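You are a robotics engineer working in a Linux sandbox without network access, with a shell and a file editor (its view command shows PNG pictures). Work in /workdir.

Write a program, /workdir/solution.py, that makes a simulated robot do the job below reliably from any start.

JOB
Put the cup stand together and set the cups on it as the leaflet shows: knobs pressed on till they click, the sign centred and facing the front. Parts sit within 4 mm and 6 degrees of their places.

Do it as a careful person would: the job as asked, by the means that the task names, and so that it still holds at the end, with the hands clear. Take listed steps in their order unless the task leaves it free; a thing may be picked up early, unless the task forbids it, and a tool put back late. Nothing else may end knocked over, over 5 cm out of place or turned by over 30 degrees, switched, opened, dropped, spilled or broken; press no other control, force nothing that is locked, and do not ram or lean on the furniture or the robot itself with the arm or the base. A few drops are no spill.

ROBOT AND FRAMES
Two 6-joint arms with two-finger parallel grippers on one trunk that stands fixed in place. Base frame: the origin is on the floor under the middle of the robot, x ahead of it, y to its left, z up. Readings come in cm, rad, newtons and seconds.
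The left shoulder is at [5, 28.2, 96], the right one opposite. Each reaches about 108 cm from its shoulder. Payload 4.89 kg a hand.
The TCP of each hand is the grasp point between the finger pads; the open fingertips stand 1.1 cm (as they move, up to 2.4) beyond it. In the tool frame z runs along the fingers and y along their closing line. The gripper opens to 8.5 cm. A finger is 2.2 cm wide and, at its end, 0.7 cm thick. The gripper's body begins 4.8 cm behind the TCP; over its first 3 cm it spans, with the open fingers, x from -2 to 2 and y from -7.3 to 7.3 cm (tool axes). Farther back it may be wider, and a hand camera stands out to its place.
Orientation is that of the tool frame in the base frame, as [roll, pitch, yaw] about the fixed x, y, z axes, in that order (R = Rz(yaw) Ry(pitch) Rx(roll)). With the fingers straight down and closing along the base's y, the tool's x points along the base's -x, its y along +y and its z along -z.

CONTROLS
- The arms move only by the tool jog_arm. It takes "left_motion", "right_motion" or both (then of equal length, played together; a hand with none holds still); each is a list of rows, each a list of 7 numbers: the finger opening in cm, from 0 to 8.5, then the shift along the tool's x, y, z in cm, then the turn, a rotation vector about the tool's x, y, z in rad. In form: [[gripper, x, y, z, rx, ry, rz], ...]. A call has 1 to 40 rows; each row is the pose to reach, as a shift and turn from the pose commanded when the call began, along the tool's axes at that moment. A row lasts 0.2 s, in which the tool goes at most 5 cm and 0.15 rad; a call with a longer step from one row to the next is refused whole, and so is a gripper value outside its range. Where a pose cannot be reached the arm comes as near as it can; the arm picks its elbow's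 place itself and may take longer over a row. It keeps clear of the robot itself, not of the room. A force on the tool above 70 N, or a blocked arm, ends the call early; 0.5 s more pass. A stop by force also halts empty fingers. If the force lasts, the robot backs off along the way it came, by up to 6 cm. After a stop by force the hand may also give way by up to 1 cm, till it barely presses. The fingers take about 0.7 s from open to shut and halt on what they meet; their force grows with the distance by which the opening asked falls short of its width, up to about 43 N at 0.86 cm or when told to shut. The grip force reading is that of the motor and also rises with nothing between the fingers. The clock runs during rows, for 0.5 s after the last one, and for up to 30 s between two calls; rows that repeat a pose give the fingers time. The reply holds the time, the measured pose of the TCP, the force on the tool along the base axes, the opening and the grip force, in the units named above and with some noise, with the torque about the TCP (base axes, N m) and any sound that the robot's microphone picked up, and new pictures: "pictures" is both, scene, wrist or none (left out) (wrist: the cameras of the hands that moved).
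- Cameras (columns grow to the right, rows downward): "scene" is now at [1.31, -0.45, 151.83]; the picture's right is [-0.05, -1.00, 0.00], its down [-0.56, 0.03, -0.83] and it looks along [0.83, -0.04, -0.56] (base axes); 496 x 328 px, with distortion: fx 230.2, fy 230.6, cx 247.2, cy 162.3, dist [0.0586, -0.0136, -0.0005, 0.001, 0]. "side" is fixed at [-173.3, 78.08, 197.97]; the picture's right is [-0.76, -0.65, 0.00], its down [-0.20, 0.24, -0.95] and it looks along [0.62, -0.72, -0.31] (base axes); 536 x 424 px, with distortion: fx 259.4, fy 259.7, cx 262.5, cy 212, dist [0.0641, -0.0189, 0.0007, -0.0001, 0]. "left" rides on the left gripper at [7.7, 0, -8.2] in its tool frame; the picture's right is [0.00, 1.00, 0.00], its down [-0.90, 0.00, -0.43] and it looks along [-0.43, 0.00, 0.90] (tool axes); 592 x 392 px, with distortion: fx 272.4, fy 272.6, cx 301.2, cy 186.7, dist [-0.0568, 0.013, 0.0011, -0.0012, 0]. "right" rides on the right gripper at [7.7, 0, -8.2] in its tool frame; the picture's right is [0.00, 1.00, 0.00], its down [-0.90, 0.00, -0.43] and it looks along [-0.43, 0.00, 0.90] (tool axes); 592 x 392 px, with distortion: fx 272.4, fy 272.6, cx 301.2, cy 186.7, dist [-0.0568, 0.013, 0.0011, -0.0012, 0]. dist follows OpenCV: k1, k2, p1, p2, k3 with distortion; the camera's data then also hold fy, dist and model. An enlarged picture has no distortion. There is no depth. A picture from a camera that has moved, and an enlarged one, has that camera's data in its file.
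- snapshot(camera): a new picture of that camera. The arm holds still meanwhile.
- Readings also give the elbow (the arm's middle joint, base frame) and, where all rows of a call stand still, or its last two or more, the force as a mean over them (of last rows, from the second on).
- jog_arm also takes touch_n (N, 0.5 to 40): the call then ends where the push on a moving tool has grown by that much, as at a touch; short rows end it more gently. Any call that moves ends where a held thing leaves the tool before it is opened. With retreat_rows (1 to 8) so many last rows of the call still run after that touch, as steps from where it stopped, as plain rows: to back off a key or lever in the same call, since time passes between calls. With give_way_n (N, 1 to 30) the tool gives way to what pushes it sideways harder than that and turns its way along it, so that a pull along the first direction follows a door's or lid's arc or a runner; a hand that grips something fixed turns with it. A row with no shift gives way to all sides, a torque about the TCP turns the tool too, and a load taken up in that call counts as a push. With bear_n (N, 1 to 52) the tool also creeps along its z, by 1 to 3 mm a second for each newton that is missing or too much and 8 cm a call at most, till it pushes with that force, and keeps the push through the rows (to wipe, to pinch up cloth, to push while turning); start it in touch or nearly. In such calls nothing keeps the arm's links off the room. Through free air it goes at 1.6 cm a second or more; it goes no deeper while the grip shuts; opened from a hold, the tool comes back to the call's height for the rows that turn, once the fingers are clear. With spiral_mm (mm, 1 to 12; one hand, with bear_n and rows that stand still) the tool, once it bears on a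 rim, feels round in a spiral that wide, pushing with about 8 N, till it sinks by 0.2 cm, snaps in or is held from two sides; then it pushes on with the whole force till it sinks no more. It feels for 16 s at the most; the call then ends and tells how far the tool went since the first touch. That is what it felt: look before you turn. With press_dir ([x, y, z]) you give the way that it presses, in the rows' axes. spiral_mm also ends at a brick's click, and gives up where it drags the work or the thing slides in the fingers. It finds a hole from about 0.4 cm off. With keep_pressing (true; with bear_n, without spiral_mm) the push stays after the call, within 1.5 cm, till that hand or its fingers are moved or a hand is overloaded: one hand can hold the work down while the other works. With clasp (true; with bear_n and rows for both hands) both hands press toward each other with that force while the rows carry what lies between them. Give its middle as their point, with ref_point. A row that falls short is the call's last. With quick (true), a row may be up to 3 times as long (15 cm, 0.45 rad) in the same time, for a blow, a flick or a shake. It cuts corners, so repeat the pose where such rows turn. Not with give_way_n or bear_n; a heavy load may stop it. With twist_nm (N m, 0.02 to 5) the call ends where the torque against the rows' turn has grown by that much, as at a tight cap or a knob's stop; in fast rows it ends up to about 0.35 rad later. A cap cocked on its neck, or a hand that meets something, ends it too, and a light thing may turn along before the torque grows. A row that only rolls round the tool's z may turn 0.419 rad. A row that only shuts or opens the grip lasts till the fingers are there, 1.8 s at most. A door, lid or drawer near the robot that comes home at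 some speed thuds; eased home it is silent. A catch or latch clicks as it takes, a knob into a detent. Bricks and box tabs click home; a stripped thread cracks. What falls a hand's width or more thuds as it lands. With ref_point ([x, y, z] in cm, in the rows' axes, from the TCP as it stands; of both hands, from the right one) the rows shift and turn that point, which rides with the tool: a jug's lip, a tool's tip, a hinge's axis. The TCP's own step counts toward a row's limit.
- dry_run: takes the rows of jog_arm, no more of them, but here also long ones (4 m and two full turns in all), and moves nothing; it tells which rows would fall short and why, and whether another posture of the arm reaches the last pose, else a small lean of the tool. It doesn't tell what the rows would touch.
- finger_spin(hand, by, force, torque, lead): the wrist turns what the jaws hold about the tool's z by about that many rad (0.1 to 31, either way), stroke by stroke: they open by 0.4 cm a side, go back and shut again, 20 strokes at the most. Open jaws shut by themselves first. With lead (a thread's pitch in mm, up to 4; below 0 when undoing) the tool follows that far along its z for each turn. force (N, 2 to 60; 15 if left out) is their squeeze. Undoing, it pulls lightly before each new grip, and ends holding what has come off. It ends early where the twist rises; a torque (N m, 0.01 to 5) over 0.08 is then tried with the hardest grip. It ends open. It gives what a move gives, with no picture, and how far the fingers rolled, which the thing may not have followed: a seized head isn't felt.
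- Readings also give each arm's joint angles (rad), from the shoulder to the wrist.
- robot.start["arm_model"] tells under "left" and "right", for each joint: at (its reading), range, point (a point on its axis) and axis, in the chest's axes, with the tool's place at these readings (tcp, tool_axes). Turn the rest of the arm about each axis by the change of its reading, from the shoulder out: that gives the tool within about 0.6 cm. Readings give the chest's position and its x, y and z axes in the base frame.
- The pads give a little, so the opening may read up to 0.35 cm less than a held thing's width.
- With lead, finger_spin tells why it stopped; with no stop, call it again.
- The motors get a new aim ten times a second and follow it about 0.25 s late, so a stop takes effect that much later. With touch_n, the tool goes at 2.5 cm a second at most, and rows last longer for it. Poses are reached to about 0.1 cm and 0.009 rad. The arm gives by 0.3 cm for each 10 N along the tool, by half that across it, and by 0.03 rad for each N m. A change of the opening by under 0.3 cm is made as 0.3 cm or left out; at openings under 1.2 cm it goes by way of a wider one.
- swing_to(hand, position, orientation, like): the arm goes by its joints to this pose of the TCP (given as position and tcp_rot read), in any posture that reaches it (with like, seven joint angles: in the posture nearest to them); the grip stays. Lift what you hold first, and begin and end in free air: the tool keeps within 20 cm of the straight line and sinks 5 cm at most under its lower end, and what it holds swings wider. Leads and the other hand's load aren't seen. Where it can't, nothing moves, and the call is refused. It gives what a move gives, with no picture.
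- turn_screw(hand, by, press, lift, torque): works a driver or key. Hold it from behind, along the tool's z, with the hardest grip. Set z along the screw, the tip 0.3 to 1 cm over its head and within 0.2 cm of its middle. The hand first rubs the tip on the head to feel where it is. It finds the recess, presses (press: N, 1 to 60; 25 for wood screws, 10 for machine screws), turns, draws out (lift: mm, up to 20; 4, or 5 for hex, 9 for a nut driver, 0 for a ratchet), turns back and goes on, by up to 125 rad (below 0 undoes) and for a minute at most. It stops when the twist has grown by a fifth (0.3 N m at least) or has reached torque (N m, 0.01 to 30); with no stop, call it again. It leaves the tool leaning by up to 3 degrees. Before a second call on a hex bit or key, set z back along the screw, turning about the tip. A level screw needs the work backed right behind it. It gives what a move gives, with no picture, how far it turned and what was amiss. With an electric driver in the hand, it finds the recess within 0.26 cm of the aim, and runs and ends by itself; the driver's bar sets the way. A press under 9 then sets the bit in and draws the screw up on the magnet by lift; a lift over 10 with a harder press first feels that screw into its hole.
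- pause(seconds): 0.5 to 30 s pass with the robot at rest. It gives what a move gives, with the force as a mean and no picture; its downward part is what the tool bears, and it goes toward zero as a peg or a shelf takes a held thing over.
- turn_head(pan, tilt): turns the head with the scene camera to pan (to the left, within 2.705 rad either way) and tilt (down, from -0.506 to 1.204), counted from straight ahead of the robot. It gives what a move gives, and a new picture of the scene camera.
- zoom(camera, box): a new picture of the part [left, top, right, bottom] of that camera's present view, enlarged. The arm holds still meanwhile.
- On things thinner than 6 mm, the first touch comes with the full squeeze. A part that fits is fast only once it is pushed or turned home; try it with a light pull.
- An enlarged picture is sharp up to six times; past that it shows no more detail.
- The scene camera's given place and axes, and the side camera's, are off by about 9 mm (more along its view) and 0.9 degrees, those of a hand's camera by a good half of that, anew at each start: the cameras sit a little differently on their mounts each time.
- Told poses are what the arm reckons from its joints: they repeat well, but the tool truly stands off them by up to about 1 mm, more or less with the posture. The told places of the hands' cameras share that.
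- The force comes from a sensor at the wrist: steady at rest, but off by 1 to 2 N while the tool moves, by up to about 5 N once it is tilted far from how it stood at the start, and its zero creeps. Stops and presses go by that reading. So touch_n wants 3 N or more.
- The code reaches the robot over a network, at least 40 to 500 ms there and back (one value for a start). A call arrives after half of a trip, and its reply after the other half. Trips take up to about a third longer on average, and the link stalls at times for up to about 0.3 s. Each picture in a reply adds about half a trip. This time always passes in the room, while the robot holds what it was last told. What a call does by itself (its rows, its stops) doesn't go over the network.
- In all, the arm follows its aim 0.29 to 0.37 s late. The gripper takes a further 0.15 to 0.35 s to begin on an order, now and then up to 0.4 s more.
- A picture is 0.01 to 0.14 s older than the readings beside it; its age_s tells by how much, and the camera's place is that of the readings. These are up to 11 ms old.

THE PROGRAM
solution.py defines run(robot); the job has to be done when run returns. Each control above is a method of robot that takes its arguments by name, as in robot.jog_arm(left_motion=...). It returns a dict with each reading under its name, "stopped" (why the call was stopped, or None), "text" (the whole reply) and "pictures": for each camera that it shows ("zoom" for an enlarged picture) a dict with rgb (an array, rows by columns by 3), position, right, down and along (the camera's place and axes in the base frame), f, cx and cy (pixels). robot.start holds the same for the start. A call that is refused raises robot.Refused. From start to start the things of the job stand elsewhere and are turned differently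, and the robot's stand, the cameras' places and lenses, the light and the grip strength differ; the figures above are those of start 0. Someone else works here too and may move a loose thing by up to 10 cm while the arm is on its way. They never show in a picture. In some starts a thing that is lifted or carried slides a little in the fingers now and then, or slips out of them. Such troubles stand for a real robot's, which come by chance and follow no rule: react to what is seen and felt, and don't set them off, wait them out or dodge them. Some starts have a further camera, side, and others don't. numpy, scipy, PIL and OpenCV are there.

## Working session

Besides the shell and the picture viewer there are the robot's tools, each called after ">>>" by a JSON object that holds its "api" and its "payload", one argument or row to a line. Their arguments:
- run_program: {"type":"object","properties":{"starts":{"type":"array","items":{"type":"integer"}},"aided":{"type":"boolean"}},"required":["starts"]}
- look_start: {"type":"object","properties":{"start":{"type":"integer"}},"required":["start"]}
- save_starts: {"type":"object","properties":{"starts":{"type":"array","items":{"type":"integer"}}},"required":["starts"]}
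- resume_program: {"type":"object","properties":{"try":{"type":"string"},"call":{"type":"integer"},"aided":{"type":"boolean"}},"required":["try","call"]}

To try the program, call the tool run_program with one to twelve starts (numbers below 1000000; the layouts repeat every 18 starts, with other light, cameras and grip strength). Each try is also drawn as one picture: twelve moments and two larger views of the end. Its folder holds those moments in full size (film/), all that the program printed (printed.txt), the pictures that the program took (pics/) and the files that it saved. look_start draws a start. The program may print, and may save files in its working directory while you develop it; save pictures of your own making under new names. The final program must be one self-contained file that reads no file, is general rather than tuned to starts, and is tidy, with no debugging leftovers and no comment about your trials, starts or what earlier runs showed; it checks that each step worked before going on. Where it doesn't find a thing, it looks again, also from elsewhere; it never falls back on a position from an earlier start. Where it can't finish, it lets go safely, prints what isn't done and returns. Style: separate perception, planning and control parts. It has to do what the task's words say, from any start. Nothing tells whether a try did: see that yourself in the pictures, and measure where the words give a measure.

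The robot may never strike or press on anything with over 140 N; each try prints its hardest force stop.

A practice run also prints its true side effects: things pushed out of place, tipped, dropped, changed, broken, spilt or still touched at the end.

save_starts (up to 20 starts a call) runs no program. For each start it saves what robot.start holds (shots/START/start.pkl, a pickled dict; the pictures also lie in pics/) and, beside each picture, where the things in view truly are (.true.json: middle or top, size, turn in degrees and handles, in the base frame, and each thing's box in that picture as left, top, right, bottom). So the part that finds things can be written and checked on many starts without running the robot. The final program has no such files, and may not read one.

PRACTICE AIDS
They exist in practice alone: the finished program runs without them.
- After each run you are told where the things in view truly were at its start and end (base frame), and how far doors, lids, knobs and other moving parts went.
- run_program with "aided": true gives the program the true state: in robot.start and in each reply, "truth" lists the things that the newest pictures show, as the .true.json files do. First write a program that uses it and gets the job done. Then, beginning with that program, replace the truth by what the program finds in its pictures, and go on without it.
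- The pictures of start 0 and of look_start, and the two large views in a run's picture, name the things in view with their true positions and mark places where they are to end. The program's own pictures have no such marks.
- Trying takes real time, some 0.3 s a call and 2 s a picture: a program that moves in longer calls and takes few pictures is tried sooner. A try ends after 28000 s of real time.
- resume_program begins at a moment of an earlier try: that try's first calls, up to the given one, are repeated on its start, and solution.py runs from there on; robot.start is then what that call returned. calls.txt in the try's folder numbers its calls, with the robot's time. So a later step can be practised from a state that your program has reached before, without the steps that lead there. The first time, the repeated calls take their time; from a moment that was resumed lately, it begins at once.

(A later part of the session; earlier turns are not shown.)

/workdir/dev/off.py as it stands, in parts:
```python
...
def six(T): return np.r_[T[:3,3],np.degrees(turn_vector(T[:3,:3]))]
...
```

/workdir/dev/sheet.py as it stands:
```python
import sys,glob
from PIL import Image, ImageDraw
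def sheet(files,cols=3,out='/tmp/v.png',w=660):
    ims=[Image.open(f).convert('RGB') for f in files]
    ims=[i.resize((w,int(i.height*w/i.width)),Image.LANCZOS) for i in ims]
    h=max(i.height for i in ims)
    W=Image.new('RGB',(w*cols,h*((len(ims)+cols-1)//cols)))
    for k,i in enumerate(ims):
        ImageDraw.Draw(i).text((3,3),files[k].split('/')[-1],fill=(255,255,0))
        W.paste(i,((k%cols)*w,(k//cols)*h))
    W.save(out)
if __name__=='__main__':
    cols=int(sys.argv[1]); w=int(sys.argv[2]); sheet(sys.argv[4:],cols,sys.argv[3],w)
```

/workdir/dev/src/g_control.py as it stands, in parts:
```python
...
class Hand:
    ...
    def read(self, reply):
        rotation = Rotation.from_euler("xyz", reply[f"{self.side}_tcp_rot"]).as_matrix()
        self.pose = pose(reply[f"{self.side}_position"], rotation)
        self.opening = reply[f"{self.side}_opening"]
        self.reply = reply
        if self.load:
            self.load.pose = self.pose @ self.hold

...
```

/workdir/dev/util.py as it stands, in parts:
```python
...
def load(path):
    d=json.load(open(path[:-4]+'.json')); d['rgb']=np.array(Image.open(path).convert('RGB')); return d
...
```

>>> {"api": "run_program", "payload": {
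  "starts": [0]
}}

```text
start 0: the program ran to its end; ended at 272 s after 116 calls; force stops 0; side effects: none; picture: runs/011_start0/film.png
truly, at the start (base frame, cm): cup stand base middle [84.8, -2.9, 74.0], turned -96.0 degrees; stepped side middle [87.8, -22.4, 80.6], turned -86.0 degrees; sign post middle [74.8, -23.3, 83.0], turned -86.0 degrees; stepped side middle [88.2, -28.0, 80.6], turned -86.0 degrees; sign post middle [75.3, -28.9, 83.0], turned -86.0 degrees; stand shelf middle [77.2, 17.2, 73.6], turned -1.0 degrees; green sipping cup middle [72.4, -36.8, 74.6], turned -6.0 degrees; green sipping cup middle [84.0, -46.9, 74.6], turned -179.0 degrees; stand shelf middle [81.9, 27.3, 73.6], turned -4.0 degrees; white sipping cup middle [82.4, -36.5, 74.6], turned -169.0 degrees; white sipping cup middle [100.6, -43.1, 74.6], turned -2.0 degrees; stand shelf middle [75.7, 37.9, 73.6], turned -10.0 degrees; red sipping cup middle [92.7, -36.1, 74.6], turned -179.0 degrees; red sipping cup middle [75.5, -45.8, 74.6], turned 163.0 degrees; cup sign middle [64.4, -35.0, 76.3], turned -85.0 degrees; black knob middle [63.3, 6.9, 74.0], turned -104.0 degrees
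truly, at the end (base frame, cm): cup stand base middle [83.2, -2.8, 74.0], turned -84.0 degrees; stepped side middle [80.7, 6.9, 80.3], turned -84.0 degrees; sign post middle [74.8, -23.3, 83.0], turned -86.0 degrees; stepped side middle [82.8, -12.9, 80.3], turned -84.0 degrees; sign post middle [75.3, -28.9, 83.0], turned -86.0 degrees; stand shelf middle [87.8, -2.4, 84.8], turned -84.0 degrees; green sipping cup middle [72.4, -36.8, 74.6], turned -6.0 degrees; green sipping cup middle [84.0, -46.9, 74.6], turned -179.0 degrees; stand shelf middle [81.8, -3.0, 81.3], turned -84.0 degrees; white sipping cup middle [82.4, -36.5, 74.6], turned -169.0 degrees; white sipping cup middle [100.6, -43.1, 74.6], turned -2.0 degrees; stand shelf middle [75.8, -3.6, 77.8], turned -84.0 degrees; red sipping cup middle [92.7, -36.1, 74.6], turned -179.0 degrees; red sipping cup middle [75.5, -45.8, 74.6], turned 163.0 degrees; cup sign middle [64.4, -35.0, 76.3], turned -85.0 degrees; black knob middle [63.3, 6.9, 74.0], turned -104.0 degrees
oose(seat), scene.place_of(seat), seat.depth))
    ~~~~~~~~~~~~~~^^^^^^^^^^^^^^^^^^^^^^^^^^^^^^^^^^^^^^^^^^^^^^^^^^^^^^^^^^^^^^^^^^^^^^^^^^^^^^^^^^^^^^^
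  File "solution.py", line 1655, in g
    r = f(self, *a, **k)
  File "solution.py", line 1507, in set_aside
    hand, thing = transfer.hand, transfer.thing
                  ^^^^^^^^^^^^^
AttributeError: 'NoneType' object has no attribute 'hand'

calls 116 real 282 setbacks []
```

```bash
cd /workdir && cut -c1-230 runs/011_start0/dev.log | sed -n '20,200p'
```

```text
PLACE_BASE
TAKE base left cost 0.2 grip [-12.16   0.     3.85] tilt 0.00
 #31 t87 l n15 g3.5  -> [85.72  9.45 80.83] op 3.52 F [-0.4, 0.1, 0.3]  {"left joints allow a turn about the tool's z of": [3.142, -2.793]}
  f001_base #32 sup 0.95 n 84 d [-0.09 -0.1  -0.    0.    0.    0.08] OK
 #33 t88 l n1 g3.5  -> [85.87  9.34 79.9 ] op 3.52 F [-0.2, 0.2, 0.2]  {"left joints allow a turn about the tool's z of": [3.142, -2.793]}
 #34 t91 l n7 g3.5 {'touch_n': 5.0} -> [85.89  9.35 76.86] op 3.52 F [-0.4, 0.0, 0.8]  {"left joints allow a turn about the tool's z of": [3.142, -2.793]}
 #35 t92 l n1 g0.0  -> [85.85  9.3  76.87] op 2.69 F [-0.3, -2.5, 0.4]  {"left joints allow a turn about the tool's z of": [3.142, -2.793]}
 #36 t95 l n12 g0.0  -> [81.09  9.13 76.84] op 2.69 F [1.3, 0.0, 0.7]  {"left joints allow a turn about the tool's z of": [3.316, -2.618]}
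LET_GO
 #37 t97 l n1 g3.5  -> [81.07  9.11 76.83] op 3.52 F [0.2, 0.1, 0.0]  {"left joints allow a turn about the tool's z of": [3.316, -2.618]}
 #38 t98 l n5 g3.5  -> [81.08  9.13 81.38] op 3.52 F [-0.1, 0.1, 0.0]  {"left joints allow a turn about the tool's z of": [3.316, -2.618]}
  f002_base #39 sup 0.94 n 91 d [-0.07 -0.06  0.    0.    0.   -0.65] OK
FILL side [-10.   -1.5   1.2]
TAKE side right cost 2.3 grip [-0.    3.74  9.04] tilt 0.45
 #40 t103 l n14 g3.5  -> [ 50.02  42.11 113.91] op 3.52 F [0.7, 0.3, 1.0]  {"left joints allow a turn about the tool's z of": [2.618, -3.316]}
 #41 t109 r n21 g3.3  -> [ 91.51 -22.2   87.88] op 3.36 F [1.2, -0.8, 0.6]  {"right joints allow a turn about the tool's z of": [2.967, -2.967]}
  f003_side #42 sup 0.83 n 76 d [ 0.08 -0.04  0.    0.    0.   -0.13] OK
 #43 t110 r n2 g3.3  -> [ 91.51 -22.19  86.58] op 3.36 F [0.9, -1.2, 0.7]  {"right joints allow a turn about the tool's z of": [2.967, -2.967]}
 #44 t112 r n7 g3.3 {'touch_n': 5.0} -> [ 91.47 -22.09  83.5 ] op 3.36 F [1.0, -1.0, 1.3]  {"right joints allow a turn about the tool's z of": [2.967, -2.967]}
 #45 t114 r n1 g0.0  -> [ 91.47 -22.1   83.5 ] op 1.6 F [0.9, -1.1, 1.4]  {"right joints allow a turn about the tool's z of": [2.967, -2.967]}
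LIFT
 #46 t116 r n5 g0.0  -> [ 91.43 -22.09  86.02] op 1.6 F [0.8, -0.6, -1.4]  {"right joints allow a turn about the tool's z of": [2.967, -2.967]}
 #47 t119 r n14 g0.0  -> [83.56  7.42 85.31] op 1.6 F [1.7, -0.8, -0.1]  {"right joints allow a turn about the tool's z of": [2.618, -3.316]}
LINE_UP side [-10.   -1.5   1.2]
  f004_side #48 sup 0.82 n 52 d [ 0.22 -0.02  0.29 -0.01 -3.22  0.03] OK
  f005_base #48 sup 1.00 n 85 d [ 0.08  0.09 -0.06  0.    0.   -0.1 ] OK
 #49 t122 r n7 g0.0  -> [83.82  7.3  85.53] op 1.6 F [0.5, -0.5, -1.1]  {"right joints allow a turn about the tool's z of": [2.618, -3.316]}
  f006_side #50 sup 0.85 n 51 d [-0.    0.   -0.03  0.01  0.    0.08] OK
  f007_base #50 sup 1.00 n 85 d [ 0.01  0.04 -0.03  0.    0.   -0.1 ] OK
 #51 t123 r n1 g0.0  -> [83.8   7.31 85.58] op 1.6 F [0.4, -0.7, -1.1]  {"right joints allow a turn about the tool's z of": [2.618, -3.316]}
INSERT side [-10.   -1.5   1.2] [83.84  7.31 83.47]
 #52 t124 r n3 g0.0  -> [83.87  7.29 84.68] op 1.6 F [0.8, -0.9, -0.4]  {"right joints allow a turn about the tool's z of": [2.618, -3.316]}
 #53 t128 r n11 g0.0 {'touch_n': 5.0} -> [83.82  7.3  83.51] op 1.6 F [0.1, -0.7, 1.8] stopped in row 11 (right hand): the force on the tool changed by as much as was asked; the commanded pose now lies on the row's line, as far al
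LET_GO
 #54 t129 r n1 g3.3  -> [83.82  7.3  83.51] op 3.33 F [0.6, -0.7, 1.2]  {"right joints allow a turn about the tool's z of": [2.618, -3.316]}
 #55 t131 r n5 g3.3  -> [83.82  7.3  87.95] op 3.33 F [0.9, -1.0, -0.1]  {"right joints allow a turn about the tool's z of": [2.618, -3.316]}
  f008_base #56 sup 1.00 n 64 d [-0.02  0.04  0.02  0.    0.   -0.01] OK
  f009_side #56 sup 0.89 n 78 d [ 0.02 -0.03  0.12  0.1   0.22  0.21] OK
  misfit [0.14 0.33]
FILL side [10.  -1.5  1.2]
TAKE side right cost 0.7 grip [-0.    3.91  9.09] tilt 0.15
 #57 t136 r n20 g3.3  -> [ 91.99 -27.66  88.04] op 3.33 F [0.0, -0.4, 0.3]  {"right joints allow a turn about the tool's z of": [2.967, -2.967]}
  f010_side #58 sup 0.86 n 85 d [ 0.04 -0.    0.    0.    0.   -0.37] OK
 #59 t138 r n2 g3.3  -> [ 92.09 -27.65  86.56] op 3.33 F [-0.3, 0.7, 0.1]  {"right joints allow a turn about the tool's z of": [2.967, -2.967]}
 #60 t140 r n6 g3.3 {'touch_n': 5.0} -> [ 92.1  -27.74  83.66] op 3.33 F [-0.1, -0.1, 0.3]  {"right joints allow a turn about the tool's z of": [2.967, -2.967]}
 #61 t141 r n1 g0.0  -> [ 92.09 -27.73  83.66] op 1.6 F [-0.1, 0.3, 0.5]  {"right joints allow a turn about the tool's z of": [2.967, -2.967]}
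LIFT
 #62 t143 r n5 g0.0  -> [ 92.07 -27.71  86.11] op 1.6 F [0.1, -0.3, -1.7]  {"right joints allow a turn about the tool's z of": [2.967, -2.967]}
 #63 t147 r n18 g0.0  -> [ 86.55 -12.52  85.31] op 1.6 F [-0.1, 0.4, -0.6]  {"right joints allow a turn about the tool's z of": [2.967, -3.142]}
LINE_UP side [10.  -1.5  1.2]
  f011_side #64 sup 0.98 n 49 d [ 0.05 -0.    0.04 -0.12 -0.67 -0.02] OK
  f012_base #64 sup 0.98 n 72 d [0.01 0.   0.05 0.   0.   0.14] OK
 #65 t149 r n2 g0.0  -> [ 86.56 -12.5   85.36] op 1.6 F [-0.2, 0.3, -0.5]  {"right joints allow a turn about the tool's z of": [2.967, -3.142]}
INSERT side [10.  -1.5  1.2] [ 86.54 -12.51  83.32]
 #66 t150 r n3 g0.0  -> [ 86.54 -12.51  84.54] op 1.6 F [0.2, -0.1, -1.0]  {"right joints allow a turn about the tool's z of": [2.967, -3.142]}
 #67 t153 r n11 g0.0 {'touch_n': 5.0} -> [ 86.61 -12.52  83.74] op 1.6 F [1.0, 0.4, 0.1] stopped in row 10 (right hand): the force on the tool changed by as much as was asked; the commanded pose now lies on the row's line, as far 
 #68 t170 r n2 g0.0 {'bear_n': 10, 'spiral_mm': 3} -> [ 86.76 -12.41  83.34] op 1.6 F [-4.8, -2.7, 7.6]  {"right joints allow a turn about the tool's z of": [2.967, -3.142], 'the right tool went since the first touch': [0.18, 0.08
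LET_GO
 #69 t173 r n1 g3.3  -> [ 86.75 -12.41  83.33] op 3.33 F [0.0, 0.1, -0.1]  {"right joints allow a turn about the tool's z of": [2.967, -3.142]}
 #70 t175 r n5 g3.3  -> [ 86.84 -12.35  87.36] op 3.33 F [-0.2, -0.2, -1.0]  {"right joints allow a turn about the tool's z of": [2.967, -3.142]}
  f013_base #71 sup 0.59 n 61 d [ 0.1   0.11 -0.    0.    0.    0.09] OK
  f014_side #71 sup 0.94 n 85 d [-0.08  0.18  0.   -0.14  0.06 -1.16] OK
  misfit [0.16 1.26]
FILL shelf [ 0.  -7.5  4.2]
TAKE shelf left cost 0.6 grip [-2.    0.    2.22] tilt 0.00
 #72 t182 r n24 g3.3  -> [ 50.09 -42.36 113.84] op 3.33 F [0.8, -0.7, -0.6]  {"right joints allow a turn about the tool's z of": [3.316, -2.618]}
 #73 t185 l n11 g7.3  -> [73.47 38.32 79.59] op 7.33 F [-0.6, 0.1, 0.2]  {"left joints allow a turn about the tool's z of": [2.618, -3.316]}
  f015_shelf #74 sup 0.94 n 99 d [-0.01  0.06  0.    0.    0.   -0.02] OK
 #75 t186 l n2 g7.3  -> [73.66 38.31 78.25] op 7.33 F [0.1, 0.4, 0.7]  {"left joints allow a turn about the tool's z of": [2.618, -3.316]}
 #76 t188 l n7 g7.3 {'touch_n': 5.0} -> [73.67 38.31 75.26] op 7.33 F [0.0, 0.0, 1.1]  {"left joints allow a turn about the tool's z of": [2.618, -3.316]}
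 #77 t191 l n1 g0.0  -> [73.66 38.3  75.27] op 5.6 F [-0.3, -0.9, 4.2]  {"left joints allow a turn about the tool's z of": [2.618, -3.316]}
LIFT
 #78 t193 l n6 g0.0  -> [73.68 38.3  78.19] op 5.6 F [-0.2, 0.1, -1.0]  {"left joints allow a turn about the tool's z of": [2.618, -3.316]}
 #79 t198 l n21 g0.0  -> [75.35 -2.02 82.81] op 5.6 F [-0.1, 0.3, -0.1]  {"left joints allow a turn about the tool's z of": [1.92, -4.014]}
LINE_UP shelf [ 0.  -7.5  4.2]
  f016_shelf #80 sup 0.98 n 58 d [ 0.01  0.07  0.12 -0.15  0.39  0.01] OK
  f017_base #80 sup 0.59 n 46 d [-0.42  0.25 -0.01  0.    0.   -1.37] OK
 #81 t200 l n6 g0.0  -> [75.37 -1.51 83.02] op 5.6 F [-0.3, -0.5, -0.8]  {"left joints allow a turn about the tool's z of": [1.92, -4.014]}
  f018_shelf #82 sup 0.99 n 58 d [-0.01  0.02 -0.03 -0.03 -0.25  0.  ] OK
  f019_base #82 sup 0.90 n 44 d [-0.02  0.05 -0.01  0.    0.   -0.  ] OK
 #83 t202 l n2 g0.0  -> [75.42 -1.55 82.89] op 5.6 F [0.1, 0.1, -1.0]  {"left joints allow a turn about the tool's z of": [1.92, -4.014]}
INSERT shelf [ 0.  -7.5  4.2] [75.44 -1.53 79.46]
 #84 t203 l n3 g0.0  -> [75.41 -1.55 82.06] op 5.6 F [0.2, -0.1, -0.6]  {"left joints allow a turn about the tool's z of": [1.92, -4.014]}
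 #85 t208 l n20 g0.0 {'touch_n': 5.0} -> [75.51 -1.56 79.45] op 5.6 F [0.0, 0.2, 1.0] stopped in row 20 (left hand): the force on the tool changed by as much as was asked; the commanded pose now lies on the row's line, as far alon
LET_GO
 #86 t210 l n1 g7.3  -> [75.5  -1.56 79.45] op 7.33 F [-0.2, 0.2, 0.2]  {"left joints allow a turn about the tool's z of": [1.92, -4.014]}
 #87 t211 l n5 g7.3  -> [75.49 -1.56 83.95] op 7.33 F [-0.5, 0.1, -0.4]  {"left joints allow a turn about the tool's z of": [1.92, -4.014]}
  f020_base #88 sup 0.82 n 107 d [-0.    0.08 -0.08  0.    0.    0.08] OK
  f021_shelf #88 sup 0.99 n 86 d [-0.05  0.04  0.08 -0.15  0.32  0.04] OK
  misfit [0.17 0.35]
FILL shelf [ 0.  -1.5  7.7]
TAKE shelf left cost 0.9 grip [-2.    0.    2.22] tilt 0.00
 #89 t217 l n17 g7.3  -> [79.81 27.54 79.69] op 7.33 F [-0.4, -0.1, 0.2]  {"left joints allow a turn about the tool's z of": [2.967, -2.967]}
  f022_shelf #90 sup 0.96 n 100 d [ 0.01 -0.03  0.    0.    0.    0.1 ] OK
 #91 t218 l n2 g7.3  -> [79.8  27.47 78.22] op 7.33 F [-0.2, -0.2, 0.5]  {"left joints allow a turn about the tool's z of": [2.967, -2.967]}
 #92 t220 l n6 g7.3 {'touch_n': 5.0} -> [79.79 27.48 75.29] op 7.33 F [-0.1, -0.1, 0.4]  {"left joints allow a turn about the tool's z of": [2.967, -2.967]}
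 #93 t222 l n1 g0.0  -> [79.79 27.47 75.29] op 5.6 F [-0.8, -0.1, 1.9]  {"left joints allow a turn about the tool's z of": [2.967, -2.967]}
LIFT
 #94 t224 l n6 g0.0  -> [79.81 27.48 78.24] op 5.6 F [-0.2, 0.1, -1.4]  {"left joints allow a turn about the tool's z of": [2.967, -2.967]}
 #95 t230 l n23 g0.0  -> [81.56 -0.95 86.19] op 5.6 F [-0.2, 0.1, -0.2]  {"left joints allow a turn about the tool's z of": [1.92, -4.014]}
LINE_UP shelf [ 0.  -1.5  7.7]
  f023_shelf #96 sup 0.85 n 58 d [-0.03  0.07  0.14 -0.18  0.82  0.21] OK
  f024_base #96 sup 0.73 n 104 d [ 0.05  0.06 -0.04  0.    0.    0.2 ] OK
 #97 t231 l n3 g0.0  -> [81.55 -0.84 86.48] op 5.6 F [-0.3, -0.2, -0.8]  {"left joints allow a turn about the tool's z of": [1.92, -4.014]}
INSERT shelf [ 0.  -1.5  7.7] [81.55 -0.88 82.91]
 #98 t233 l n3 g0.0  -> [81.54 -0.91 85.45] op 5.6 F [-0.6, 0.0, -0.5]  {"left joints allow a turn about the tool's z of": [1.92, -4.014]}
 #99 t238 l n19 g0.0 {'touch_n': 5.0} -> [81.55 -0.92 82.99] op 5.6 F [0.4, -0.1, 1.8] stopped in row 19 (left hand): the force on the tool changed by as much as was asked; the commanded pose now lies on the row's line, as far alo
LET_GO
 #100 t239 l n1 g7.3  -> [81.55 -0.91 83.  ] op 7.33 F [-0.1, 0.1, 0.4]  {"left joints allow a turn about the tool's z of": [1.92, -4.014]}
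 #101 t241 l n5 g7.3  -> [81.55 -0.9  87.51] op 7.33 F [0.2, 0.2, -0.3]  {"left joints allow a turn about the tool's z of": [1.92, -4.014]}
  f025_base #102 sup 0.66 n 151 d [-0.02 -0.01  0.    0.    0.   -0.02] OK
  f026_shelf #102 sup 0.99 n 88 d [-0.05 -0.03  0.17 -0.04  0.2  -0.2 ] OK
  misfit [0.18 0.26]
FILL shelf [ 0.   4.5 11.2]
TAKE shelf left cost 2.9 grip [ 2.47 -0.    2.5 ] tilt 0.45
 #103 t247 l n22 g7.3  -> [74.52 17.29 79.95] op 7.33 F [0.4, 0.3, 1.6]  {"left joints allow a turn about the tool's z of": [3.142, -2.793]}
  f027_shelf #104 sup 0.96 n 101 d [-0.11 -0.    0.    0.    0.   -0.  ] OK
 #105 t248 l n2 g7.3  -> [74.61 17.28 78.56] op 7.33 F [0.6, -0.1, 1.9]  {"left joints allow a turn about the tool's z of": [3.142, -2.793]}
 #106 t250 l n7 g7.3 {'touch_n': 5.0} -> [74.52 17.28 75.5 ] op 7.33 F [0.5, -0.6, 1.5]  {"left joints allow a turn about the tool's z of": [3.142, -2.793]}
 #107 t253 l n1 g0.0  -> [74.52 17.29 75.5 ] op 5.6 F [0.1, 0.2, 1.7]  {"left joints allow a turn about the tool's z of": [3.142, -2.793]}
LIFT
 #108 t255 l n6 g0.0  -> [74.57 17.31 78.48] op 5.6 F [0.7, 0.1, 0.2]  {"left joints allow a turn about the tool's z of": [3.142, -2.793]}
 #109 t261 l n26 g0.0  -> [87.64  0.29 90.07] op 5.6 F [-0.8, -1.3, -0.9]  {"left joints allow a turn about the tool's z of": [1.745, -4.189]}
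LINE_UP shelf [ 0.   4.5 11.2]
  f028_shelf #110 sup 0.90 n 99 d [-0.03  0.06  0.17 -0.18  0.38 -0.15] OK
  f029_base #110 sup 0.76 n 84 d [-0.07 -0.03  0.01  0.    0.   -0.51] OK
 #111 t262 l n3 g0.0  -> [87.47  0.29 90.19] op 5.6 F [0.1, -1.1, -0.9]  {"left joints allow a turn about the tool's z of": [1.745, -4.189]}
INSERT shelf [ 0.   4.5 11.2] [87.51  0.28 86.71]
 #112 t264 l n3 g0.0  -> [87.49  0.28 89.3 ] op 5.6 F [-0.6, -1.4, -0.9]  {"left joints allow a turn about the tool's z of": [1.745, -4.189]}
 #113 t269 l n20 g0.0 {'touch_n': 5.0} -> [87.5   0.28 86.71] op 5.6 F [0.0, -1.3, 0.4] stopped in row 20 (left hand): the force on the tool changed by as much as was asked; the commanded pose now lies on the row's line, as far al
LET_GO
 #114 t270 l n1 g7.3  -> [87.5   0.29 86.7 ] op 7.33 F [0.2, -1.5, 0.2]  {"left joints allow a turn about the tool's z of": [1.745, -4.189]}
 #115 t272 l n5 g7.3  -> [87.53  0.3  91.18] op 7.33 F [-0.3, -1.5, -0.3]  {"left joints allow a turn about the tool's z of": [1.745, -4.189]}
  f030_base #116 sup 0.67 n 159 d [ 0.06 -0.03 -0.05  0.    0.    0.11] OK
  f031_shelf #116 sup 0.99 n 89 d [ 0.02 -0.02  0.1   0.24  0.02 -0.04] OK
  misfit [0.17 0.28]
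FILL knob [-10.    4.5  12.4]
SET_ASIDE
Traceback (most recent call last):
  File "solution.py", line 1671, in run
    try: _run(_Robot(robot))
         ~~~~^^^^^^^^^^^^^^^
  File "solution.py", line 1600, in run
    Job(robot).do()
    ~~~~~~~~~~~~~^^
  File "solution.py", line 1593, in do
    self.fill(seat)
    ~~~~~~~~~^^^^^^
  File "solution.py", line 1655, in g
    r = f(self, *a, **k)
  File "solution.py", line 1575, in fill
    self.set_aside(plan_stopover(scene, self.hands, scene.loose(seat), scene.place_of(seat), seat.depth))
    ~~~~~~~~~~~~~~^^^^^^^^^^^^^^^^^^^^^^^^^^^^^^^^^^^^^^^^^^^^^^^^^^^^^^^^^^^^^^^^^^^^^^^^^^^^^^^^^^^^^^^
  File "solution.py", line 1655, in g
    r = f(self, *a, **k)
  File "solution.py", line 1507, in set_aside
    hand, thing = transfer.hand, transfer.thing
                  ^^^^^^^^^^^^^
AttributeError: 'NoneType' object has no attribute 'hand'
```

View /workdir/runs/011_start0/film.png

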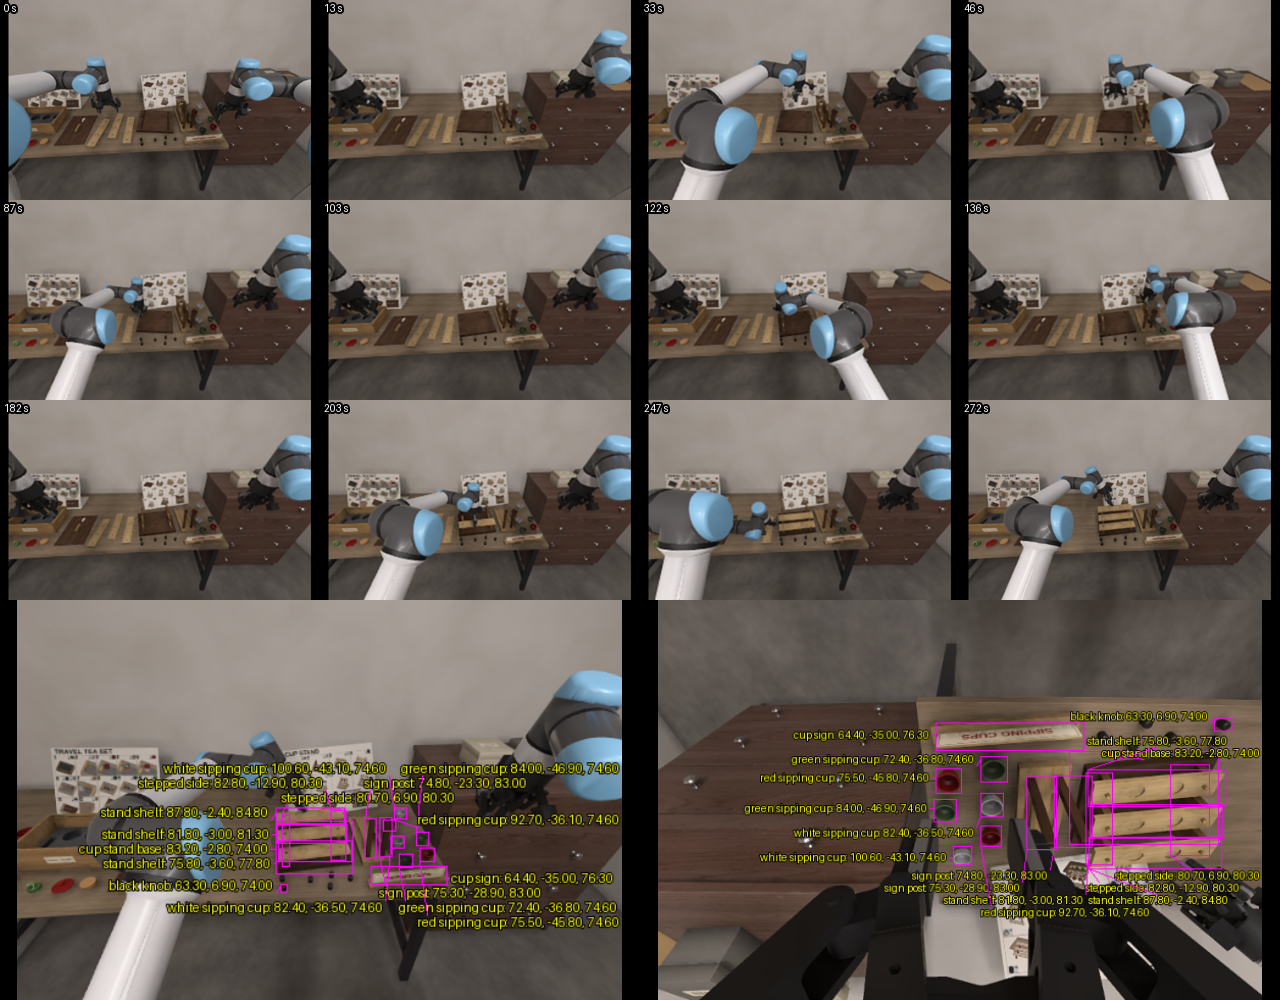

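```bash
cd /workdir/runs/011_start0 && python ../../dev/sheet.py 2 900 /tmp/s.png f004* f013* f017* f021* f025* f031*; python - <<'EOF'
exec(open('/workdir/dev/off.py').read())
t,l,th,m=pickle.load(open('/workdir/runs/011_start0/scene.pkl','rb'))
for n,P,c in th: print(n,c,six(P))
print([six(x) for x in m])
EOF
```

```text
base  [ 83.34  -2.8   72.81   0.     0.   -83.99]
rack  [ 87.97 -25.11  73.     0.     0.   -85.74]
side  [ 80.73   6.94  74.11   0.25   0.11 -83.76]
side  [ 82.94 -12.71  74.02  -0.07   0.15 -85.24]
post  [ 74.8  -23.28  73.5    0.     0.   -85.74]
post  [ 75.22 -28.87  73.5    0.     0.   -85.74]
sign holder  [ 64.32 -34.92  73.     0.     0.   -85.65]
sign  [ 64.32 -34.92  73.6    0.     0.   -85.65]
shelf  [ 75.84  -3.53  77.17   0.11   0.37 -84.02]
shelf  [87.85 -2.25 84.16  0.16  0.22 95.86]
shelf  [ 81.82  -2.93  80.68   0.11   0.19 -84.16]
knob  [63.19  7.02 73.    0.    0.   -0.72]
knob  [66.9   7.76 73.    0.    0.   -1.08]
knob  [63.04 -8.52 73.    0.    0.    0.63]
knob  [66.14 -1.97 73.    0.    0.    0.16]
knob  [67.84 -9.37 73.    0.    0.   -1.15]
knob  [ 66.16 -15.86  73.     0.     0.     0.34]
cup red [ 92.49 -36.04  73.     0.     0.     0.34]
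cup red [ 75.38 -45.71  73.     0.     0.    -2.34]
cup white [ 82.32 -36.53  73.     0.     0.     1.8 ]
cup white [100.71 -43.08  73.     0.     0.     1.26]
cup green [ 83.73 -46.91  73.     0.     0.    -0.46]
cup green [ 72.28 -36.64  73.     0.     0.     0.69]
[array([ 0.07,  0.19,  0.54,  0.21, -0.2 , -0.54]), array([-0.36,  0.32, -0.39, -0.04,  0.04,  0.25])]
```

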